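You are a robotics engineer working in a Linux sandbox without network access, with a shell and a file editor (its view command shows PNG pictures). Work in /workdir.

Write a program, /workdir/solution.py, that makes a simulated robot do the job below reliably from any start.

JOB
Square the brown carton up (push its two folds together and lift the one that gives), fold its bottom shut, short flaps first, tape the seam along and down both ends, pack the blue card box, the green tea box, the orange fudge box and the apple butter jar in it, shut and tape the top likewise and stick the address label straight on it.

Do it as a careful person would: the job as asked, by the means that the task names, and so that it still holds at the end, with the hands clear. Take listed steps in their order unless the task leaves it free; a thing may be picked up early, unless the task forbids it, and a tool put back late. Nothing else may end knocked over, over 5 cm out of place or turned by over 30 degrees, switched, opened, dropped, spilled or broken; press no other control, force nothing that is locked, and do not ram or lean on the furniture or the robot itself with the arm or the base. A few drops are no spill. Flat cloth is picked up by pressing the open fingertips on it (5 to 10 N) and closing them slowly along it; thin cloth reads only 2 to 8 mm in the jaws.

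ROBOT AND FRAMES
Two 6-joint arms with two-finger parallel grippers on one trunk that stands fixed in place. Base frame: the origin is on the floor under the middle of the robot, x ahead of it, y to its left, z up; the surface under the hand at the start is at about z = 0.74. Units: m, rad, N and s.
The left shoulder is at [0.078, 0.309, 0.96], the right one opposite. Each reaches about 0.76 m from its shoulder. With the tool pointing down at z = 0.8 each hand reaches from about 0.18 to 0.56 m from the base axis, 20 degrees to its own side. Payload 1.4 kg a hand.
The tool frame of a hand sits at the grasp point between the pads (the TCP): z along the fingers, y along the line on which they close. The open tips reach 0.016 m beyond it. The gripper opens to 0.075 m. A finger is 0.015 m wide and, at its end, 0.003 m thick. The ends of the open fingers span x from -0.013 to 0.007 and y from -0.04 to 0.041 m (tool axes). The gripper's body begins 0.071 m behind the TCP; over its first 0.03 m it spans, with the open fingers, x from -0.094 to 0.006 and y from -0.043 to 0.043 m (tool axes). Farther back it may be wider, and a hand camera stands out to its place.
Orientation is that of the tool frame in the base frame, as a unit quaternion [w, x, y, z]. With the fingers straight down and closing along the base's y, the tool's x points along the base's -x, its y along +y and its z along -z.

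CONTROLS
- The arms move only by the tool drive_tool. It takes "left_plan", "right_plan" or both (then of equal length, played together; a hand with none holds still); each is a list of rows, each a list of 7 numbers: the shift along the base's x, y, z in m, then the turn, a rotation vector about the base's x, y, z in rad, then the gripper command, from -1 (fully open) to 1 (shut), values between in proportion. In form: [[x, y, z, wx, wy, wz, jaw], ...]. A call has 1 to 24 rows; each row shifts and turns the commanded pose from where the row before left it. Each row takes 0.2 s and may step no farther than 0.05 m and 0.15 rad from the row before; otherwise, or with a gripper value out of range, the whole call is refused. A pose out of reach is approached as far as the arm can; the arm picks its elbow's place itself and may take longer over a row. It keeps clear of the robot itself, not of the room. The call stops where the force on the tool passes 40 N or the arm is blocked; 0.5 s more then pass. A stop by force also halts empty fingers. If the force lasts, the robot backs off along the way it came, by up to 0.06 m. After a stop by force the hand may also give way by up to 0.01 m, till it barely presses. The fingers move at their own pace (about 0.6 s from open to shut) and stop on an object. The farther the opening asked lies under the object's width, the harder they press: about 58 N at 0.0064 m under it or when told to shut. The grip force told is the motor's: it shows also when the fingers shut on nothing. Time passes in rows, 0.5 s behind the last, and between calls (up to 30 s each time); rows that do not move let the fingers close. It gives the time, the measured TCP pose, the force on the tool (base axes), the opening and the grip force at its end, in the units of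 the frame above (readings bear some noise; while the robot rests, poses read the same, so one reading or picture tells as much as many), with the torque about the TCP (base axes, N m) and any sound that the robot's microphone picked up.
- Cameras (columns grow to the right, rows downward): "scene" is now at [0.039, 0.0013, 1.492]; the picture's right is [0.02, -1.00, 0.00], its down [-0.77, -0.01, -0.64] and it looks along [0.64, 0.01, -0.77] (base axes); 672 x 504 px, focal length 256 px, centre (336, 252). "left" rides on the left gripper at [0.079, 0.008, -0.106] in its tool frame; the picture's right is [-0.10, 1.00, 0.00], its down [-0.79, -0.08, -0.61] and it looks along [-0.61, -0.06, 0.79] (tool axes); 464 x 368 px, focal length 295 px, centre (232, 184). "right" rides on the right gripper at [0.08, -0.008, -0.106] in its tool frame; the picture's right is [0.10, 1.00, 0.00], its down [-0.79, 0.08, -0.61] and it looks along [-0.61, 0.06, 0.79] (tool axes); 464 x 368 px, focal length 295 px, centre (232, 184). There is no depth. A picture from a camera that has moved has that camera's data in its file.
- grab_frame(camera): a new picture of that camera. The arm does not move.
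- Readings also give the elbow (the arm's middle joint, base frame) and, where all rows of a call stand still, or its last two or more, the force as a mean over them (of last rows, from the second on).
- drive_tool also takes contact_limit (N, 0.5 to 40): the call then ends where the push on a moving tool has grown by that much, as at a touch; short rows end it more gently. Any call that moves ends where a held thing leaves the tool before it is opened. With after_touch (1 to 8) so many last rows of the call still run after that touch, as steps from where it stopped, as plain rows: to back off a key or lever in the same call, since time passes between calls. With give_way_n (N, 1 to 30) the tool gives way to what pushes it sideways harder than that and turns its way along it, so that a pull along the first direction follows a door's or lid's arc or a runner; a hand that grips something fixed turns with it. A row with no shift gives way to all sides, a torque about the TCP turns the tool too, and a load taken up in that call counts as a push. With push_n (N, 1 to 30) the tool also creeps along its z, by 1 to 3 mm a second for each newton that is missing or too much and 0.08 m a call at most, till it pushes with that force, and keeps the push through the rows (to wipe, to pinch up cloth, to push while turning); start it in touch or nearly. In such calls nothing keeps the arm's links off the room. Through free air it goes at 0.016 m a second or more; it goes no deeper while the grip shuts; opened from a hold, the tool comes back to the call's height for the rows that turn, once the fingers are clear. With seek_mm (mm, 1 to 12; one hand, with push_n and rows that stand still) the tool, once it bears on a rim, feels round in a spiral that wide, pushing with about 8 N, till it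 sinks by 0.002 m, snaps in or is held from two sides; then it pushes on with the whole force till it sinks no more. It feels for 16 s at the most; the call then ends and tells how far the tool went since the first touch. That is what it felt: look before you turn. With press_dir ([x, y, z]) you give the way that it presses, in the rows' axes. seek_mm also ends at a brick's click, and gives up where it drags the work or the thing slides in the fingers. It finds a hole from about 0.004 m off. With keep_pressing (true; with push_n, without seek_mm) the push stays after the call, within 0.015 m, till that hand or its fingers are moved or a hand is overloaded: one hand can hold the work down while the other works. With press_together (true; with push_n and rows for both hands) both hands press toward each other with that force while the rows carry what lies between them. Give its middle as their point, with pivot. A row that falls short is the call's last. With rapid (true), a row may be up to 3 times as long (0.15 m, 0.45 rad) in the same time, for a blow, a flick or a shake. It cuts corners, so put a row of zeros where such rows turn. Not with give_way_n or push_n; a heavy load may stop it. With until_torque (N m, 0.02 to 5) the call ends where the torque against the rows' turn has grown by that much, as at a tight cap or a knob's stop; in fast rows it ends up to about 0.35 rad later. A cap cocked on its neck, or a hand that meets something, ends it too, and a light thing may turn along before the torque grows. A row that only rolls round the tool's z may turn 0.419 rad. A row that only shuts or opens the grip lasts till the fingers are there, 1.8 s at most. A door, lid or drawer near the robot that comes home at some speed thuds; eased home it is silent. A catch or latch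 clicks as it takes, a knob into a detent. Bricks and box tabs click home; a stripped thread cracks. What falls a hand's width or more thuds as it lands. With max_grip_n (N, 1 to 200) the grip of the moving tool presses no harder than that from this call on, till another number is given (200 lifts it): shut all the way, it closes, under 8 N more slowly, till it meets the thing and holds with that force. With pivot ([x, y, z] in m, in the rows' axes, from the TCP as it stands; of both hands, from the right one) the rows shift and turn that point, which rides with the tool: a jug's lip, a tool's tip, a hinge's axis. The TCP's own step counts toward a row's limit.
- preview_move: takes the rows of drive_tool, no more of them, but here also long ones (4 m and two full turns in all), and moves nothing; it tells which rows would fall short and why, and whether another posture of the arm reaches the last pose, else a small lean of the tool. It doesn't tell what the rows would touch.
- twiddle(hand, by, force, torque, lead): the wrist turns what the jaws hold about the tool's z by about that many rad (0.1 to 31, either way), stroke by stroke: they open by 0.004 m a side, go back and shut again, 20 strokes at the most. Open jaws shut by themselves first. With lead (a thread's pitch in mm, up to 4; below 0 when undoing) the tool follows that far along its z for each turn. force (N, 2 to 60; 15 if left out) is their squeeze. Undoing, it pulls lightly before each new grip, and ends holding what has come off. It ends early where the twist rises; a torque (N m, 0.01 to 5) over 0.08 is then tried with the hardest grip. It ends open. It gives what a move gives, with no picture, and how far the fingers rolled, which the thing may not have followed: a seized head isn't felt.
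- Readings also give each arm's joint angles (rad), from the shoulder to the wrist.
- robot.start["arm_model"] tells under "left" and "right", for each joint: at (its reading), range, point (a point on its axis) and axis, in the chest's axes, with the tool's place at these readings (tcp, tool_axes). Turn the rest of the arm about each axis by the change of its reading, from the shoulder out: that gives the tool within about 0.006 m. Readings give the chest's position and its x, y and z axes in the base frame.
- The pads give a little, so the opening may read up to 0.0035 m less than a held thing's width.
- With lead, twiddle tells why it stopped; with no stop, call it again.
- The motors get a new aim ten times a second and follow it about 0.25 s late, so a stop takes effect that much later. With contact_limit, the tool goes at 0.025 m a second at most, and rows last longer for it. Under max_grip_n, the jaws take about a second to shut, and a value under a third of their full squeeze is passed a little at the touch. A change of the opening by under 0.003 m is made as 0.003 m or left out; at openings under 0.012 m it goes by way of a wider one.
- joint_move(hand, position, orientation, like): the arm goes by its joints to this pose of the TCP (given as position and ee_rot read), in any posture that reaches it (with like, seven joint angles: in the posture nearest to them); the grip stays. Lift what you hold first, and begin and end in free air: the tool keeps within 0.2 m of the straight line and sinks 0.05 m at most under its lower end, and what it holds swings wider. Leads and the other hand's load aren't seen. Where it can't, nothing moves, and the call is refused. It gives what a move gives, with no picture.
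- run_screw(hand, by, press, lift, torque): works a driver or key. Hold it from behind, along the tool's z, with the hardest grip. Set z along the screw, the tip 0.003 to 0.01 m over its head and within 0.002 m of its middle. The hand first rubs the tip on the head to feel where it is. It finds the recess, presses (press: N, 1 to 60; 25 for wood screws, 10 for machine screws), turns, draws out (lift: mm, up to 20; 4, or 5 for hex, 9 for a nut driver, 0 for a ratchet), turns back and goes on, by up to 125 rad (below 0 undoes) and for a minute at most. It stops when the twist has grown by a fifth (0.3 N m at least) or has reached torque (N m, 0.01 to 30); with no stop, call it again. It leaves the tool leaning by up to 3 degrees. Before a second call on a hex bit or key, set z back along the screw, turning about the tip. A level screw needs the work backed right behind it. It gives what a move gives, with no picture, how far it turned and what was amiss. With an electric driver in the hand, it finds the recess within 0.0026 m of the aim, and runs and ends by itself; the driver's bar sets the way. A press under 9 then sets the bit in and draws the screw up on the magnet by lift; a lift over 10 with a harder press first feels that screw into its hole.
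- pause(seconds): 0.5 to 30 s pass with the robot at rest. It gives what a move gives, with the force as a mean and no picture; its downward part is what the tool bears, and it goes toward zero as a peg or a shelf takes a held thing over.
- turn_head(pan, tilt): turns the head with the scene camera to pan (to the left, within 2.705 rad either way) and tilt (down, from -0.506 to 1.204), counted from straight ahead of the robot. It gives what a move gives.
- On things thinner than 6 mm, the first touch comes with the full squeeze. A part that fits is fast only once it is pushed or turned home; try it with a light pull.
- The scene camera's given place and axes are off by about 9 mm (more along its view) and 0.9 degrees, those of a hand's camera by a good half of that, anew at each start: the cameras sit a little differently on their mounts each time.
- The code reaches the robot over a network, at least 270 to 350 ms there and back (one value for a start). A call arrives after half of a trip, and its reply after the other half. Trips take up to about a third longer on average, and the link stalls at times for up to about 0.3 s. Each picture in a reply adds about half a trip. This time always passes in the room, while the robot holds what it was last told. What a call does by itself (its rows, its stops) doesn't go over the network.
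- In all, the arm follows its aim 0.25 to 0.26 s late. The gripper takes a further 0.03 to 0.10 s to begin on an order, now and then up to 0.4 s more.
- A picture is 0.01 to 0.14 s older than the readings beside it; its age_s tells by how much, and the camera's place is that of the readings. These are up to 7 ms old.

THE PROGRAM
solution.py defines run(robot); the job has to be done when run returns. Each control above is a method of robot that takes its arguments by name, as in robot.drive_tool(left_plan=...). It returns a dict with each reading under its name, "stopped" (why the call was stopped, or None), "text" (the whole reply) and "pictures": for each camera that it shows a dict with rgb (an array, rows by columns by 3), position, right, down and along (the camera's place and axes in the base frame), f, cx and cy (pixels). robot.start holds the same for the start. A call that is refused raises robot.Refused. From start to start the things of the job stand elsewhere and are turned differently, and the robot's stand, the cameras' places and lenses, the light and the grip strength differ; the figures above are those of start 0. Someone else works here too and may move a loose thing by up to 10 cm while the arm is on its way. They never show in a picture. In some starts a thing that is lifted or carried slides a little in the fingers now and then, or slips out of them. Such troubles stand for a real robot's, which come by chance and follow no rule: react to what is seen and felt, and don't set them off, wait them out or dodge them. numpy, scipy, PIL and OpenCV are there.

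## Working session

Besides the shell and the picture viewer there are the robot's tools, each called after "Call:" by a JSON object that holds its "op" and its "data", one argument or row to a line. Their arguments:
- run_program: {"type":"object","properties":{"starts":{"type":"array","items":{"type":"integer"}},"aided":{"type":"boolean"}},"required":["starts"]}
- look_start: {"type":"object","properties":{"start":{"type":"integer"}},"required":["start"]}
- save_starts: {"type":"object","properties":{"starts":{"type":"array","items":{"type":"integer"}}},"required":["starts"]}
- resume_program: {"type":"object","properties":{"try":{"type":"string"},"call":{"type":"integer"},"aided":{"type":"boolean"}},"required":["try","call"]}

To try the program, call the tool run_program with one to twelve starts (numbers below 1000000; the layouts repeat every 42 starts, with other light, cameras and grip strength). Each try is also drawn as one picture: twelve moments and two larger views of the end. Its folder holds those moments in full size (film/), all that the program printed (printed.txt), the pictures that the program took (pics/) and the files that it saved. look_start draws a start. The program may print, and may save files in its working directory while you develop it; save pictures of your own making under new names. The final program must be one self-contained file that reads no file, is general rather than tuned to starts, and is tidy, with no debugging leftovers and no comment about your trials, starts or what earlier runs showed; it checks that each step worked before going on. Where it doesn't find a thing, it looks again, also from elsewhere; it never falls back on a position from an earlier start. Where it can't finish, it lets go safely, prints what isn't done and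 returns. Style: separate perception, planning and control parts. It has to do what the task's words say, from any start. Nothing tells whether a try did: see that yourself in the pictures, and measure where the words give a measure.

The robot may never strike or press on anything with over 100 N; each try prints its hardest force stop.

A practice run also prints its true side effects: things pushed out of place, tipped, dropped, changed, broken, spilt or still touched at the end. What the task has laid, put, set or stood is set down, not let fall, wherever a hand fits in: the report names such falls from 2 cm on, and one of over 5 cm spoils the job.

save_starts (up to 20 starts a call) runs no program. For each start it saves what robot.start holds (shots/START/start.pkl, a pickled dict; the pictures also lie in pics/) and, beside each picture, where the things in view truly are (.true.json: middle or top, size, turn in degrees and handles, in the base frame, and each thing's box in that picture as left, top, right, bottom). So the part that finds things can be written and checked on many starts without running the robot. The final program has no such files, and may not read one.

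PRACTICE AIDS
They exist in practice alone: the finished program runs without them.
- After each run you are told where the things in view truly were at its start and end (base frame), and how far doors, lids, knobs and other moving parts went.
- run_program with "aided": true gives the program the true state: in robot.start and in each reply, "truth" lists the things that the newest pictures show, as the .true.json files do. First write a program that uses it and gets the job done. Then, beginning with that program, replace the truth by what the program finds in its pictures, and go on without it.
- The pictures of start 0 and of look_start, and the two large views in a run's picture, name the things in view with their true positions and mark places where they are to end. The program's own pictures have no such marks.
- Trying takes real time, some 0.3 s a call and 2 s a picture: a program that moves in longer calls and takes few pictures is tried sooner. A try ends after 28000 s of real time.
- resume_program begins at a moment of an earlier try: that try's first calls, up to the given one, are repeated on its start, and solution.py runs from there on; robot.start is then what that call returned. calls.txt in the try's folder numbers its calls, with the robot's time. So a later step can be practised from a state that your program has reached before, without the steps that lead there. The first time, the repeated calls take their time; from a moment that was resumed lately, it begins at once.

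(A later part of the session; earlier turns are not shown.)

```bash
cd /workdir
python - <<'E'
p='src/60_scripts.py'; s=open(p).read()
a=s.index('def plan_short_flaps'); b=s.index('GUN_GRASP = ')
s=s[:a]+'''HOLD_GAP = 0.056


def plan_short_flaps(carton, room, *beside):
    """The left hand, astride the far flap, folds its short flap and holds it; the right bends its one well over."""
    rim, boxes = carton.rim, replace(carton, near=0, far=0).boxes()
    room = room.touching(*boxes[:4], boxes[4])
    askew, last = choices((0, -7, 7), (70, 64))

    def left(angle, clear=0.004, force=1.0, outside=0.012, extra=NIL):
        lever = np.interp(angle, (0, 90), (0.062, 0.047))
        points, pushes = flap_keys(TO_LEFT, angle, lever, Carton.WIDE / 2 + outside - HOLD_GAP, clear, force)
        turn = Rz(askew) @ tilted(0, -60 - (last - 60) * ramp(angle, 0, 90), -90)
        return room.beside(*beside), Path(LEFT, points, turn, HOLD_GAP, pushes + extra, (0.003, -HOLD_GAP / 2, 0.016)).within(rim)
    angles = np.linspace(-6, 90, 11)
    plan = choose((askew / 7) ** 2 + (70 - last) / 4, left(V(-6, -6), V(0.045, 0.015)), left(angles),
                  left(V(102), force=0, outside=0.005, extra=downward(15)))

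    lean, inward, upright, roll = choices((15, 30, 45), (45, 32, 20), (8, 18), (90, 70, 50))
    shared = room.touching(boxes[6]).beside(plan.paths[2])

    def right(angle, clear=0.005, force=1.0, shift=NIL):
        share = np.interp(angle, (0, 90, 140), (0, 0.6, 1))
        lever = np.interp(angle, (100, 150), (0.055, 0.062))
        points, pushes = flap_keys(TO_RIGHT, angle, lever, share * (upright - 8) / 500, clear, force)
        turn = tilted(lean + (upright - lean) * share, inward + (10 - inward) * ramp(angle, 30, 140), roll)
        return shared, Path(RIGHT, points + shift, turn, 0, pushes).within(rim)
    return plan + choose((lean / 60) ** 2 + ((45 - inward) / 25) ** 2 + ((90 - roll) / 50) ** 2,
                         right(V(10, 10), V(0.025, 0.012), 0, shift=np.outer((0.04, 0), UP)),
                         right(angles[2:], force=ramp(angles[2:], 20, 45)),
                         right(np.arange(100, 157, 8)),
                         right(V(145, 125, 100, 80, 70), V(0.005, 0.005, 0.005, 0.005, 0.03), 0))


def plan_long_flaps(carton, room, *beside):
    """The right hand folds the near flap and stays astride its edge; the left folds the far one and holds both."""
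    rim, boxes = carton.rim, replace(carton, far=0).boxes()
    angles = np.r_[-6, np.arange(0, 91, 10)]
    left_by, roll = choices((0, 15, 30), (90, -90))
    shared = room.touching(*boxes[:4], boxes[6]).beside(*beside)

    def right(angle, clear=0.003, force=1.0, extra=NIL, shift=NIL):
        lever = np.interp(angle, (30, 90), (0.063, 0.05))
        points, pushes = flap_keys(NEAR, angle, lever, np.interp(angle, (35, 90), (0.03, 0.0)), clear, force)
        side = np.sign(roll[0, 0])
        return shared, Path(RIGHT, points + shift, tilted(45, left_by, roll), OPEN, pushes + extra,
                            (0, -side * OPEN / 2, 0.016)).within(rim)
    plan = choose((left_by / 30) ** 2,
                  right(V(-6, -6), V(0.035, 0.015), shift=np.outer((0.04, 0), UP)),
                  right(angles),
                  right(V(90), 0.002, 0, downward(12)),
                  right(V(90, 90), V(0.01, 0.05), 0, shift=np.outer((0.005, 0.03), NEAR)))

    askew, left_by = choices((0, -15, 15, -30), (-48, -40, -56))
    shared = room.touching(*boxes[:4]).beside(plan.paths[2])

    def left(angle, clear=0.003, force=1.0, extra=NIL):
        points, pushes = flap_keys(FAR, angle, 0.057, 0.06, clear, force)
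        return shared, Path(LEFT, points, Rz(askew) @ tilted(0, left_by, -90), HOLD_GAP,
                            pushes + extra, (0, HOLD_GAP / 2, 0.016)).within(rim)
    plan += choose((askew / 20) ** 2 + ((left_by + 48) / 12) ** 2,
                   left(V(-6), 0.01), left(angles), left(V(90), 0.002, 0, downward(17)))
    hold = plan.paths[-1]
    plan.paths[-1] = replace(hold, points=hold.tcp() + hold.turns @ TIP, spot=TIP)
    return plan


'''+s[b:]
s=s.replace("left_by, roll = choices((0, 15, 30), (90, -90))","left_by, = choices((0, 15, 30))")
s=s.replace('''        side = np.sign(roll[0, 0])
        return shared, Path(RIGHT, points + shift, tilted(45, left_by, roll), OPEN, pushes + extra,
                            (0, -side * OPEN / 2, 0.016)).within(rim)''','''        return shared, Path(RIGHT, points + shift, Rz(left_by) @ tilted(45, 0, 90), OPEN, pushes + extra,
                            (0, -OPEN / 2, 0.016)).within(rim)''')
s=s.replace("choices((0, 15, 30))\n    shared = room.touching(*boxes[:4], boxes[6])","choices((0, 10, -10, -20))\n    shared = room.touching(*boxes[:4], boxes[6])").replace("choose((left_by / 30) ** 2,","choose((left_by / 12) ** 2,")
s=s.replace("(1 if short else 1.3)","(1 if short else 1.5)")
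open(p,'w').write(s)

p='src/80_job.py'; s=open(p).read()
a=s.index('    def fold(self, place)'); b=s.index('    def tape(self)')
s=s[:a]+'''    def push_flap(self, path, **options):
        """Fold a flap while the other hand takes up the push."""
        held = self.driver.key[other(path.arm)]
        brace = replace(held, pushes=held.pushes - path.pushes * (1, 1, 0))
        self.driver.follow(path, brace, step=0.014, every=1, guard=0.025, **options)
        self.driver.key[held.arm] = held

    def fold(self, place):
        """Fold the short flaps, then the long ones; the left hand is left holding them down."""
        let_go = self.steady(place)
        driver, scene, carton = self.driver, self.scene, self.scene.carton
        room = self.room(carton)
        left_in, left_fold, left_hold, right_in, right_fold, bend, right_out = plan_short_flaps(
            carton, room, driver.here(RIGHT))
        near_in, near_fold, near_hold, near_out, far_in, far_fold, hold = plan_long_flaps(carton, room, left_hold)
        self.go(left_in)
        driver.follow(left_in, step=0.015)
        driver.settle(LEFT, within=0.002)
        self.push_flap(left_fold, steer=ARMS)
        driver.follow(left_hold, step=0.004, guard=0.03)
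        scene.carton = replace(carton, left=90)
        driver.relax(RIGHT)
        driver.follow(let_go, step=0.008)
        self.go(right_in)
        driver.follow(right_in, step=0.015)
        driver.follow(right_fold, step=0.014, every=1, steer=[RIGHT], guard=0.025)
        driver.follow(bend, step=0.014, every=1, steer=[RIGHT])
        driver.settle(RIGHT, within=0.004, tries=3)
        driver.pause(8)
        driver.relax(RIGHT)
        driver.follow(right_out)
        scene.carton = replace(carton, left=90, right=90)
        self.go(near_in)
        self.eye.confirm(carton)
        driver.follow(near_in, step=0.015)
        self.push_flap(near_fold, steer=[RIGHT])
        driver.follow(near_hold, step=0.004)
        scene.carton = replace(scene.carton, near=90)
        driver.relax(LEFT)
        driver.follow(far_in, step=0.012, every=3, steer=[LEFT])
        self.push_flap(far_fold, steer=[LEFT])
        driver.follow(hold, step=0.004, guard=0.02)
        scene.carton = replace(scene.carton, far=90)
        driver.relax(RIGHT)
        driver.follow(near_out)

'''+s[b:]
open(p,'w').write(s)
E
python build.py; OMP_NUM_THREADS=1 timeout 500 python t_map.py close1:22,34 close2:22,34; python why.py close1:.435,-.11,34 close2:.435,-.15,28| grep -v "48\. "
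```

```text
close1 yaws (22, 34) y [-0.04 -0.07 -0.1  -0.13 -0.16 -0.19 -0.22 -0.25]
0.33  r# r#  6  6  8  9 r. r. |  7  6  8  9 14 r. r. r. |
0.36  r#  8  5  5  8  9 14 r. |  5  5  8  9 14 r. r. r. |
0.39   7  6  5  5  6  8 13 17 |  6  6  7  8 12 17 r. r. |
0.42   6  6  6  6  6  8 10 14 |  7  7  7  7 10 12 17 r. |
0.45   6  6  6  7  7  7  8 10 |  7  7  7  8  9 10 12 14 |
0.48   7  6  7  7  7  8  8 12 | r. 11 11 11 10 12 13 18 |
0.51  r. r. 10  9  9 11 18 l. | r. r. r. r. r. r. r. r. |
0.09 s each
close2 yaws (22, 34) y [-0.04 -0.07 -0.1  -0.13 -0.16 -0.19 -0.22 -0.25]
0.33  r# r# r# r# r# r# r. r. | r# r# r# r# r# r. r. r. |
0.36  r# r# r# r# r# r# r# r. | r# r# r# r# r# r. r. r. |
0.39  10 11 11 12 15 r# r# r# | 10 10 11 12 16 21 r. r. |
0.42   8  8  8  8 10 11 13 14 |  8  8  9 10 12 13 18 r. |
0.45   5  5  5  5  5  6  7  9 |  5  5  6  6  7  8 10 12 |
0.48   5  5  5  5  5  6  6  7 |  6  7  7  6  7 10 10 12 |
0.51   6  6  6  7  6  7  7 10 |  8  7  7  7  8 11 11 13 |
0.11 s each
-- close1:.435,-.11,34
left variant [ 0. 70.] of 6 own 0.0 margin 0.76 (ph 2) phase 2 key 0 0.019 ('touch', 4) [-0.006 -0.011 -0.06 ]
right variant [30. 20.  8. 70.] of 12 own 1.4 margin 0.22 (ph 0) phase 2 key 7 0.011 ('touch', 2) [-0.006 -0.011 -0.06 ]
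right variant [0.] of 4 own 0.0 margin 0.30 (ph 0) phase 1 key 9 0.039 ('touch', 1) [-0.028  0.008 -0.048]
left variant [-15. -48.] of 12 own 0.6 margin 0.92 (ph 0) phase 2 key 0 0.029 ('arm', 0) [-0.062 -0.011 -0.066]
cost 7.1
-- close2:.435,-.15,28
left variant [ 0. 70.] of 6 own 0.0 margin 0.75 (ph 2) phase 1 key 6 0.018 ('arm', 0) [-0.079 -0.016 -0.08 ]
right variant [30. 20.  8. 70.] of 22 own 1.4 margin 0.28 (ph 0) phase 2 key 7 0.011 ('touch', 2) [-0.006 -0.011 -0.06 ]
right variant [-10.] of 4 own 0.7 margin 0.24 (ph 0) phase 0 key 1 0.016 ('fix', 0) [-0.079  0.016 -0.08 ]
left variant [-15. -56.] of 12 own 1.0 margin 0.88 (ph 1) phase 2 key 0 0.02 ('arm', 0) [-0.062 -0.011 -0.066]
cost 8.9
```

```bash
cd /workdir && ls && wc -l src/*.py
```

```text
__pycache__
build.py
core.py
crop.py
cs.py
dv.py
e_cal.py
e_err.py
e_job.py
e_prev.py
e_survey.py
hm.py
lay.py
layouts.pkl
lib.py
mock.py
mont.py
near.py
old
pics
runs
s1.py
s2.py
s3.py
s4.py
sc.py
shots
solution.py
src
start0
t_c.py
t_cal.py
t_cal2.py
t_cal3.py
t_cal4.py
t_cal5.py
t_cal6.py
t_cam.py
t_cov.py
t_err.py
t_lay.py
t_map.py
t_per.py
t_places.py
t_pnp.py
t_tip.py
tmp_m.py
tr.py
v
vis.py
why.py
   148 src/10_geometry.py
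   135 src/20_robot.py
   222 src/30_things.py
   339 src/40_perception.py
   235 src/50_planning.py
   416 src/60_scripts.py
   121 src/65_places.py
   176 src/70_control.py
    93 src/75_eye.py
   390 src/80_job.py
    70 src/hook.py
  2345 total
```

```bash
cd /workdir && cat src/80_job.py
```

```text
# ======================================================================================
# The job
# ======================================================================================

class Job:
    """The steps of the job. Each looks, acts and checks, and can be begun again after a setback."""

    TRIES = 3
    GOODS_GRIP, LABEL_GRIP = 12, 20

    def __init__(self, robot):
        self.driver = Driver(robot)
        self.eye = Eye(self.driver)
        self.scene = self.places = self.gun_home = None
        self.way_back = {}                      # for each hand, the path on which to put down what it holds

    def steps(self):
        return {'find the things': self.survey,
                'make room': self.make_room,
                'bring the carton within reach': self.drag,
                'square the carton': self.square,
                'stand it bottom up': lambda: self.stand(self.places.upturned),
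                'fold the bottom shut': lambda: self.fold(self.places.upturned),
                'tape the bottom': self.tape,
                'lay it on its side': self.tumble,
                'stand it upright': lambda: self.stand(self.places.upright),
                **{f'pack the {name}': lambda name=name: self.pack(name) for name in STOWAGE},
                'fold the top shut': lambda: self.fold(self.places.upright),
                'tape the top': self.tape,
                'stick the label on': self.label,
                'put the tape gun back': lambda: self.slide_gun(self.gun_home)}

    def run(self):
        names = list(self.steps())
        for name, step in self.steps().items():
            if not self.attempt(name, step):
                print('Not done: ' + '; '.join(names[names.index(name):]) + '.')
                return
        self.park()
        print('The carton is packed, taped and labelled.')

    def attempt(self, name, step):
        for _ in range(self.TRIES):
            try:
                step()
                return True
            except Setback as setback:
                print(f'Trying to {name}: {setback}.')
                self.recover()
        return False

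    def recover(self):
        """Put down what the hands hold, let go and get clear."""
        driver = self.driver
        for arm in (RIGHT, LEFT):
            for action in (lambda: driver.relax(arm), lambda: self.put_down(arm), lambda: driver.back_off(arm),
                           lambda: self.park(arm)):
                try:
                    action()
                except Setback as setback:
                    print(f'Getting the {arm.name} hand clear: {setback}.')

    def room(self, *without):
        return self.scene.room(*without) if self.scene else UNKNOWN_ROOM

    def park(self, *arms):
        for arm in arms or (RIGHT, LEFT):
            if np.abs(self.driver.joints(arm) - Arm.PARKED).max() > 0.15:
                self.driver.travel(posture(arm, Arm.PARKED), self.room())

    def go(self, *paths):
        for path in paths:
            self.driver.travel(path, self.room())

    def look(self, *shapes, **free):
        """Find the carton with the arms out of the way."""
        self.park()
        return self.eye.carton(shapes or [self.scene.carton], **free)

    def survey(self):
        self.park()
        self.eye.calibrate()
        self.scene = self.eye.survey()
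        self.places = choose_places(self.scene)

    # ---- Carrying ----

    def pick_up(self, thing, take, lift, width, force):
        """Take a thing that reads so wide in the jaws and lift it."""
        driver, arm = self.driver, take.arm
        self.go(take)
        self.eye.confirm(thing, arm)
        driver.follow(take, step=0.012, every=4, steer=[arm], guard=0.02)
        driver.settle(arm)
        self.way_back[arm] = lift[:1] + replace(take[-1:], gaps=0, held=lift.held), take[::-1]
        if abs(driver.grip(arm, 0, force) - width) > 0.008:
            raise Setback(f'the {thing.name} is not in the jaws')
        driver.relax(arm)
        if isinstance(thing, Gun):
            driver.load[arm] = Gun.WEIGHT, driver.pose(arm).local(thing.frame.place(Gun.CENTRE))
        driver.follow(lift)
        if abs(driver.gap(arm) - width) > 0.008:
            raise Setback(f'the {thing.name} has slipped')

    def put_down(self, arm, *paths, without=()):
        """Set down what a hand holds, at the end of the given way or else where it was taken."""
        driver = self.driver
        if arm not in self.way_back:
            return
        lower, leave = paths or self.way_back[arm]
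        if driver.gap(arm) > 0.01:
            if length(driver.where(arm, NIL) - lower.tcp()[-1]) > 0.03:
                driver.travel(lower, self.room(*without))
            driver.follow(lower.shifted(0.004 * UP), step=0.012, every=4, steer=[arm])
            driver.follow(replace(lower[-1:], pushes=downward(4)), step=0.004)
            driver.load[arm] = None
            driver.relax(arm)
        driver.load[arm] = None
        del self.way_back[arm]
        driver.grip(arm, leave.gaps[0])
        driver.follow(leave[1:].shifted(NIL, held=None), step=0.015)

    def move(self, good, target, plan):
        take, lift, lower, leave = plan
        self.pick_up(good, take, lift, good.size[1], self.GOODS_GRIP)
        self.put_down(take.arm, lower, leave, without=[good])
        self.scene.goods[good.name] = target
        self.park()
        self.scene.goods[good.name] = self.eye.thing(target)

    def slide_gun(self, target):
        driver, scene = self.driver, self.scene
        self.park()
        gun = scene.gun = self.eye.thing(scene.gun)
        if gun.apart(target) < 0.02 and abs(gun.yaw - target.yaw) < 6:
            return
        take, slide, leave = plan_gun_slide(gun, target, self.room(gun))
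        self.go(take)
        self.eye.confirm(gun, RIGHT)
        driver.follow(take, step=0.012, every=4, steer=[RIGHT], guard=0.02)
        driver.settle(RIGHT)
        if abs(driver.grip(RIGHT, 0) - Gun.HANDLE) > 0.008:
            driver.grip(RIGHT, GUN_GAP)
            raise Setback('the tape gun is not in the jaws')
        driver.follow(slide, step=0.012, every=6, steer=[RIGHT])
        driver.relax(RIGHT)
        driver.grip(RIGHT, GUN_GAP)
        driver.follow(leave[1:])
        scene.gun = target
        self.park()
        gun = scene.gun = self.eye.thing(target)
        if gun.apart(target) > 0.03 or abs(gun.yaw - target.yaw) > 12:
            raise Setback('the tape gun is not at its place')

    def make_room(self):
        scene = self.scene
        self.park()
        for name in sorted(scene.goods, key=lambda name: -scene.goods[name].y):
            if self.places.in_the_way(scene.goods[name]):
                good = scene.goods[name] = self.eye.thing(scene.goods[name])
                self.move(good, *plan_clearing(good, scene, self.places))
        self.gun_home = self.gun_home or scene.gun
        target = plan_gun_parking(scene, self.places)[0]
        if target is not scene.gun:
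            self.slide_gun(target)

    # ---- Erecting ----

    def drag(self):
        driver, target = self.driver, self.places.flat
        for _ in range(4):
            flat = self.look()
            if flat.apart(target) < 0.012 and abs(flat.yaw - target.yaw) < 4:
                return
            path, = plan_drag(flat, target, self.room(flat))
            self.go(path)
            self.eye.confirm(flat)
            driver.follow(path[:3], step=0.01)
            driver.follow(path[3:-2], step=0.01, every=5, press=[RIGHT])
            driver.relax(RIGHT)
            driver.follow(path[-2:])
            self.scene.carton = target
        raise Setback('the carton does not slide to its place')

    def square(self):
        driver = self.driver
        flat = self.look(shear=4) if self.scene.carton.shear > 5 else self.look()
        land, nudge, pin, leave, meet, arc, back = plan_squaring(flat, self.room(flat))
        self.go(land, meet)
        self.eye.confirm(flat)
        driver.follow(land[:2], step=0.01, every=3, steer=[LEFT])
        driver.follow(land[2:], step=0.003)
        table = (driver.where(LEFT)[2] - TABLE_Z + 0.001) * UP
        driver.follow(nudge[:1].shifted(table))
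        driver.settle(LEFT, within=0.001)
        driver.follow(nudge[1:].shifted(table), step=0.004, every=1, steer=[LEFT])
        driver.follow(pin.shifted(table - driver.error(LEFT) * (1, 1, 0)), step=0.004)
        ahead = flat.frame.along(0.008, 0, 0)
        driver.follow(meet[:3].shifted(ahead), step=0.01, every=3, steer=[RIGHT])
        driver.follow(meet[3:].shifted(ahead), step=0.003)
        across = flat.frame.along(0, 1, 0)
        felt = ahead - across * (driver.error(RIGHT) @ across - 0.002)
        driver.follow(arc[:6].shifted(felt), step=0.008)
        self.eye.confirm(flat)
        driver.follow(arc[6:].shifted(felt), step=0.012)
        driver.pause(15)
        driver.follow(back.shifted(felt))
        driver.relax(LEFT)
        driver.follow(leave.shifted(table), step=0.01)
        self.scene.carton = replace(flat, shear=90)
        tube = self.look(*[replace(flat, shear=shear) for shear in (2, 45, 90)], shear=4)
        if not 83 < tube.shear < 98:
            raise Setback('the carton is not square')

    def stand(self, target):
        driver, tube = self.driver, self.look()
        enter, hook, pinch, carry, land, leave = by_either_hand(
            lambda arm: plan_raising(arm, tube, target, self.room(tube)))
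        arm = enter.arm
        self.go(enter)
        self.eye.confirm(tube)
        driver.follow(enter, step=0.012, every=3, steer=[arm], guard=0.015)
        driver.follow(hook, step=0.015)
        driver.follow(pinch)
        driver.grip(arm, 0)
        driver.follow(carry, step=0.015, every=6, steer=[arm])
        driver.follow(land, step=0.008, every=5, steer=[arm])
        driver.relax(arm)
        driver.grip(arm, OPEN)
        driver.follow(leave, step=0.015)
        self.scene.carton = replace(target, shear=tube.shear)
        if not self.look(self.scene.carton, tube, shear=2).standing:
            raise Setback('the carton does not stand')

    def clamp(self, plan):
        """Take the carton by its ends through a plan's moves."""
        driver = self.driver
        clamps, moves, releases = (plan.paths[i::3] for i in range(3))
        self.go(*clamps)
        self.eye.confirm(self.scene.carton)
        driver.follow(*[path[:2] for path in clamps], step=0.015)
        driver.settle(*ARMS)
        driver.follow(*[path[2:] for path in clamps], step=0.006)
        driver.follow(*moves, step=0.008)
        driver.follow(*releases, step=0.01)

    def tumble(self):
        carton, target = self.look(), self.places.lying
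        self.clamp(plan_tumble(carton, target, self.room(carton)))
        self.scene.carton = target
        if self.look(target, carton).standing:
            raise Setback('the carton has not gone over')

    # ---- Sealing ----

    def steady(self, target):
        """Hold the open carton at its place with the right hand; tell the way to let go of it."""
        driver, carton = self.driver, self.look()
        target = replace(carton, x=target.x, y=target.y, yaw=target.yaw)
        take, slide, turn, leave = plan_steadying(carton, target, self.room(carton))
        self.go(take)
        self.eye.confirm(carton)
        driver.follow(take, step=0.012, every=3, steer=[RIGHT], guard=0.015)
        driver.settle(RIGHT)
        if not 0.001 < driver.grip(RIGHT, 0) < 0.007:
            raise Setback('the flap is not in the jaws')
        driver.follow(slide, step=0.01, every=6, steer=[RIGHT])
        driver.follow(turn, step=0.012, every=4, steer=[RIGHT])
        self.eye.carton([replace(target, shear=90, right=45)])
        return leave

    def push_flap(self, path, **options):
        """Fold a flap while the other hand takes up the push."""
        held = self.driver.key[other(path.arm)]
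        brace = replace(held, pushes=held.pushes - path.pushes * (1, 1, 0))
        self.driver.follow(path, brace, step=0.014, every=1, guard=0.025, **options)
        self.driver.key[held.arm] = held

    def fold(self, place):
        """Fold the short flaps, then the long ones; the left hand is left holding them down."""
        let_go = self.steady(place)
        driver, scene, carton = self.driver, self.scene, self.scene.carton
        room = self.room(carton)
        left_in, left_fold, left_hold, right_in, right_fold, bend, right_out = plan_short_flaps(
            carton, room, driver.here(RIGHT))
        near_in, near_fold, near_hold, near_out, far_in, far_fold, hold = plan_long_flaps(carton, room, left_hold)
        self.go(left_in)
        driver.follow(left_in, step=0.015)
        driver.settle(LEFT, within=0.002)
        self.push_flap(left_fold, steer=ARMS)
        driver.follow(left_hold, step=0.004, guard=0.03)
        scene.carton = replace(carton, left=90)
        driver.relax(RIGHT)
        driver.follow(let_go, step=0.008)
        self.go(right_in)
        driver.follow(right_in, step=0.015)
        driver.follow(right_fold, step=0.014, every=1, steer=[RIGHT], guard=0.025)
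        driver.follow(bend, step=0.014, every=1, steer=[RIGHT])
        driver.settle(RIGHT, within=0.004, tries=3)
        driver.pause(8)
        driver.relax(RIGHT)
        driver.follow(right_out)
        scene.carton = replace(carton, left=90, right=90)
        self.go(near_in)
        self.eye.confirm(carton)
        driver.follow(near_in, step=0.015)
        self.push_flap(near_fold, steer=[RIGHT])
        driver.follow(near_hold, step=0.004)
        scene.carton = replace(scene.carton, near=90)
        driver.relax(LEFT)
        driver.follow(far_in, step=0.012, every=3, steer=[LEFT])
        self.push_flap(far_fold, steer=[LEFT])
        driver.follow(hold, step=0.004, guard=0.02)
        scene.carton = replace(scene.carton, far=90)
        driver.relax(RIGHT)
        driver.follow(near_out)

    def tape(self):
        driver, scene = self.driver, self.scene
        self.park(RIGHT)
        view = self.eye.view()
        carton, gun = self.eye.carton([scene.carton], view), self.eye.thing(scene.gun, view)
        scene.gun = gun
        take, lift = plan_gun_lift(gun, self.room(gun))
        approach, wall, corner, first, second, over, down, leave, press = plan_taping(carton, GUN_GRASP, self.room(gun, carton))
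        self.pick_up(gun, take, lift, Gun.HANDLE, 200)
        driver.travel(approach, self.room(gun))
        driver.follow(approach, step=0.012, every=3, steer=[RIGHT])
        self.eye.confirm(carton)
        for path, pressing in ((wall, True), (corner, False), (first, True)):
            driver.follow(path, step=0.007, every=2, **{'press' if pressing else 'steer': [RIGHT]})
        driver.relax(LEFT)
        driver.back_off(LEFT)
        driver.travel(press, self.room(gun))
        driver.follow(press, step=0.008)
        driver.heard.clear()
        for path, pressing in ((second, True), (over, False), (down, True)):
            driver.follow(path, step=0.007, every=2, **{'press' if pressing else 'steer': [RIGHT]})
        driver.relax(RIGHT)
        driver.follow(leave, step=0.015)
        driver.relax(LEFT)
        driver.follow(press[:1].shifted(NIL))
        self.put_down(RIGHT, without=[gun])
        self.look()

    # ---- Packing and labelling ----

    def pack(self, name):
        driver, scene = self.driver, self.scene
        carton = self.look()
        good = scene.goods[name] = self.eye.thing(scene.goods[name])
        try:
            plan = plan_packing(good, carton, self.room(good, carton))
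        except Setback:
            self.move(good, *plan_passing(good, scene))
            good = scene.goods[name]
            plan = plan_packing(good, carton, self.room(good, carton))
        take, lift, way_in, way_out = plan
        self.pick_up(good, take, lift, good.size[1], self.GOODS_GRIP)
        self.put_down(RIGHT, way_in, way_out, without=[good])
        del scene.goods[name]
        self.eye.confirm(carton, RIGHT)

    def label(self):
        driver, scene = self.driver, self.scene
        carton = self.look()
        feeder = scene.feeder = self.eye.thing(scene.feeder)
        take, draw, lay, leave, hold, rub, off = plan_labelling(feeder, carton, self.room(feeder, carton))
        self.go(take)
        self.eye.confirm(feeder, LEFT)
        driver.follow(take[:2])
        driver.settle(LEFT)
        driver.follow(take[2:], step=0.008, every=2, steer=[LEFT])
        driver.grip(LEFT, 0, self.LABEL_GRIP)
        driver.follow(draw, step=0.01)
        self.go(lay)
        self.eye.confirm(carton, LEFT)
        driver.follow(lay, step=0.008, every=2, steer=[LEFT])
        self.go(hold)
        driver.follow(hold, step=0.008)
        driver.grip(LEFT, leave.gaps[0])
        driver.follow(leave, step=0.01)
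        driver.follow(rub, step=0.012, every=4, press=[RIGHT])
        driver.relax(RIGHT)
        driver.follow(off)
        self.look()


def run(robot):
    Job(robot).run()
```

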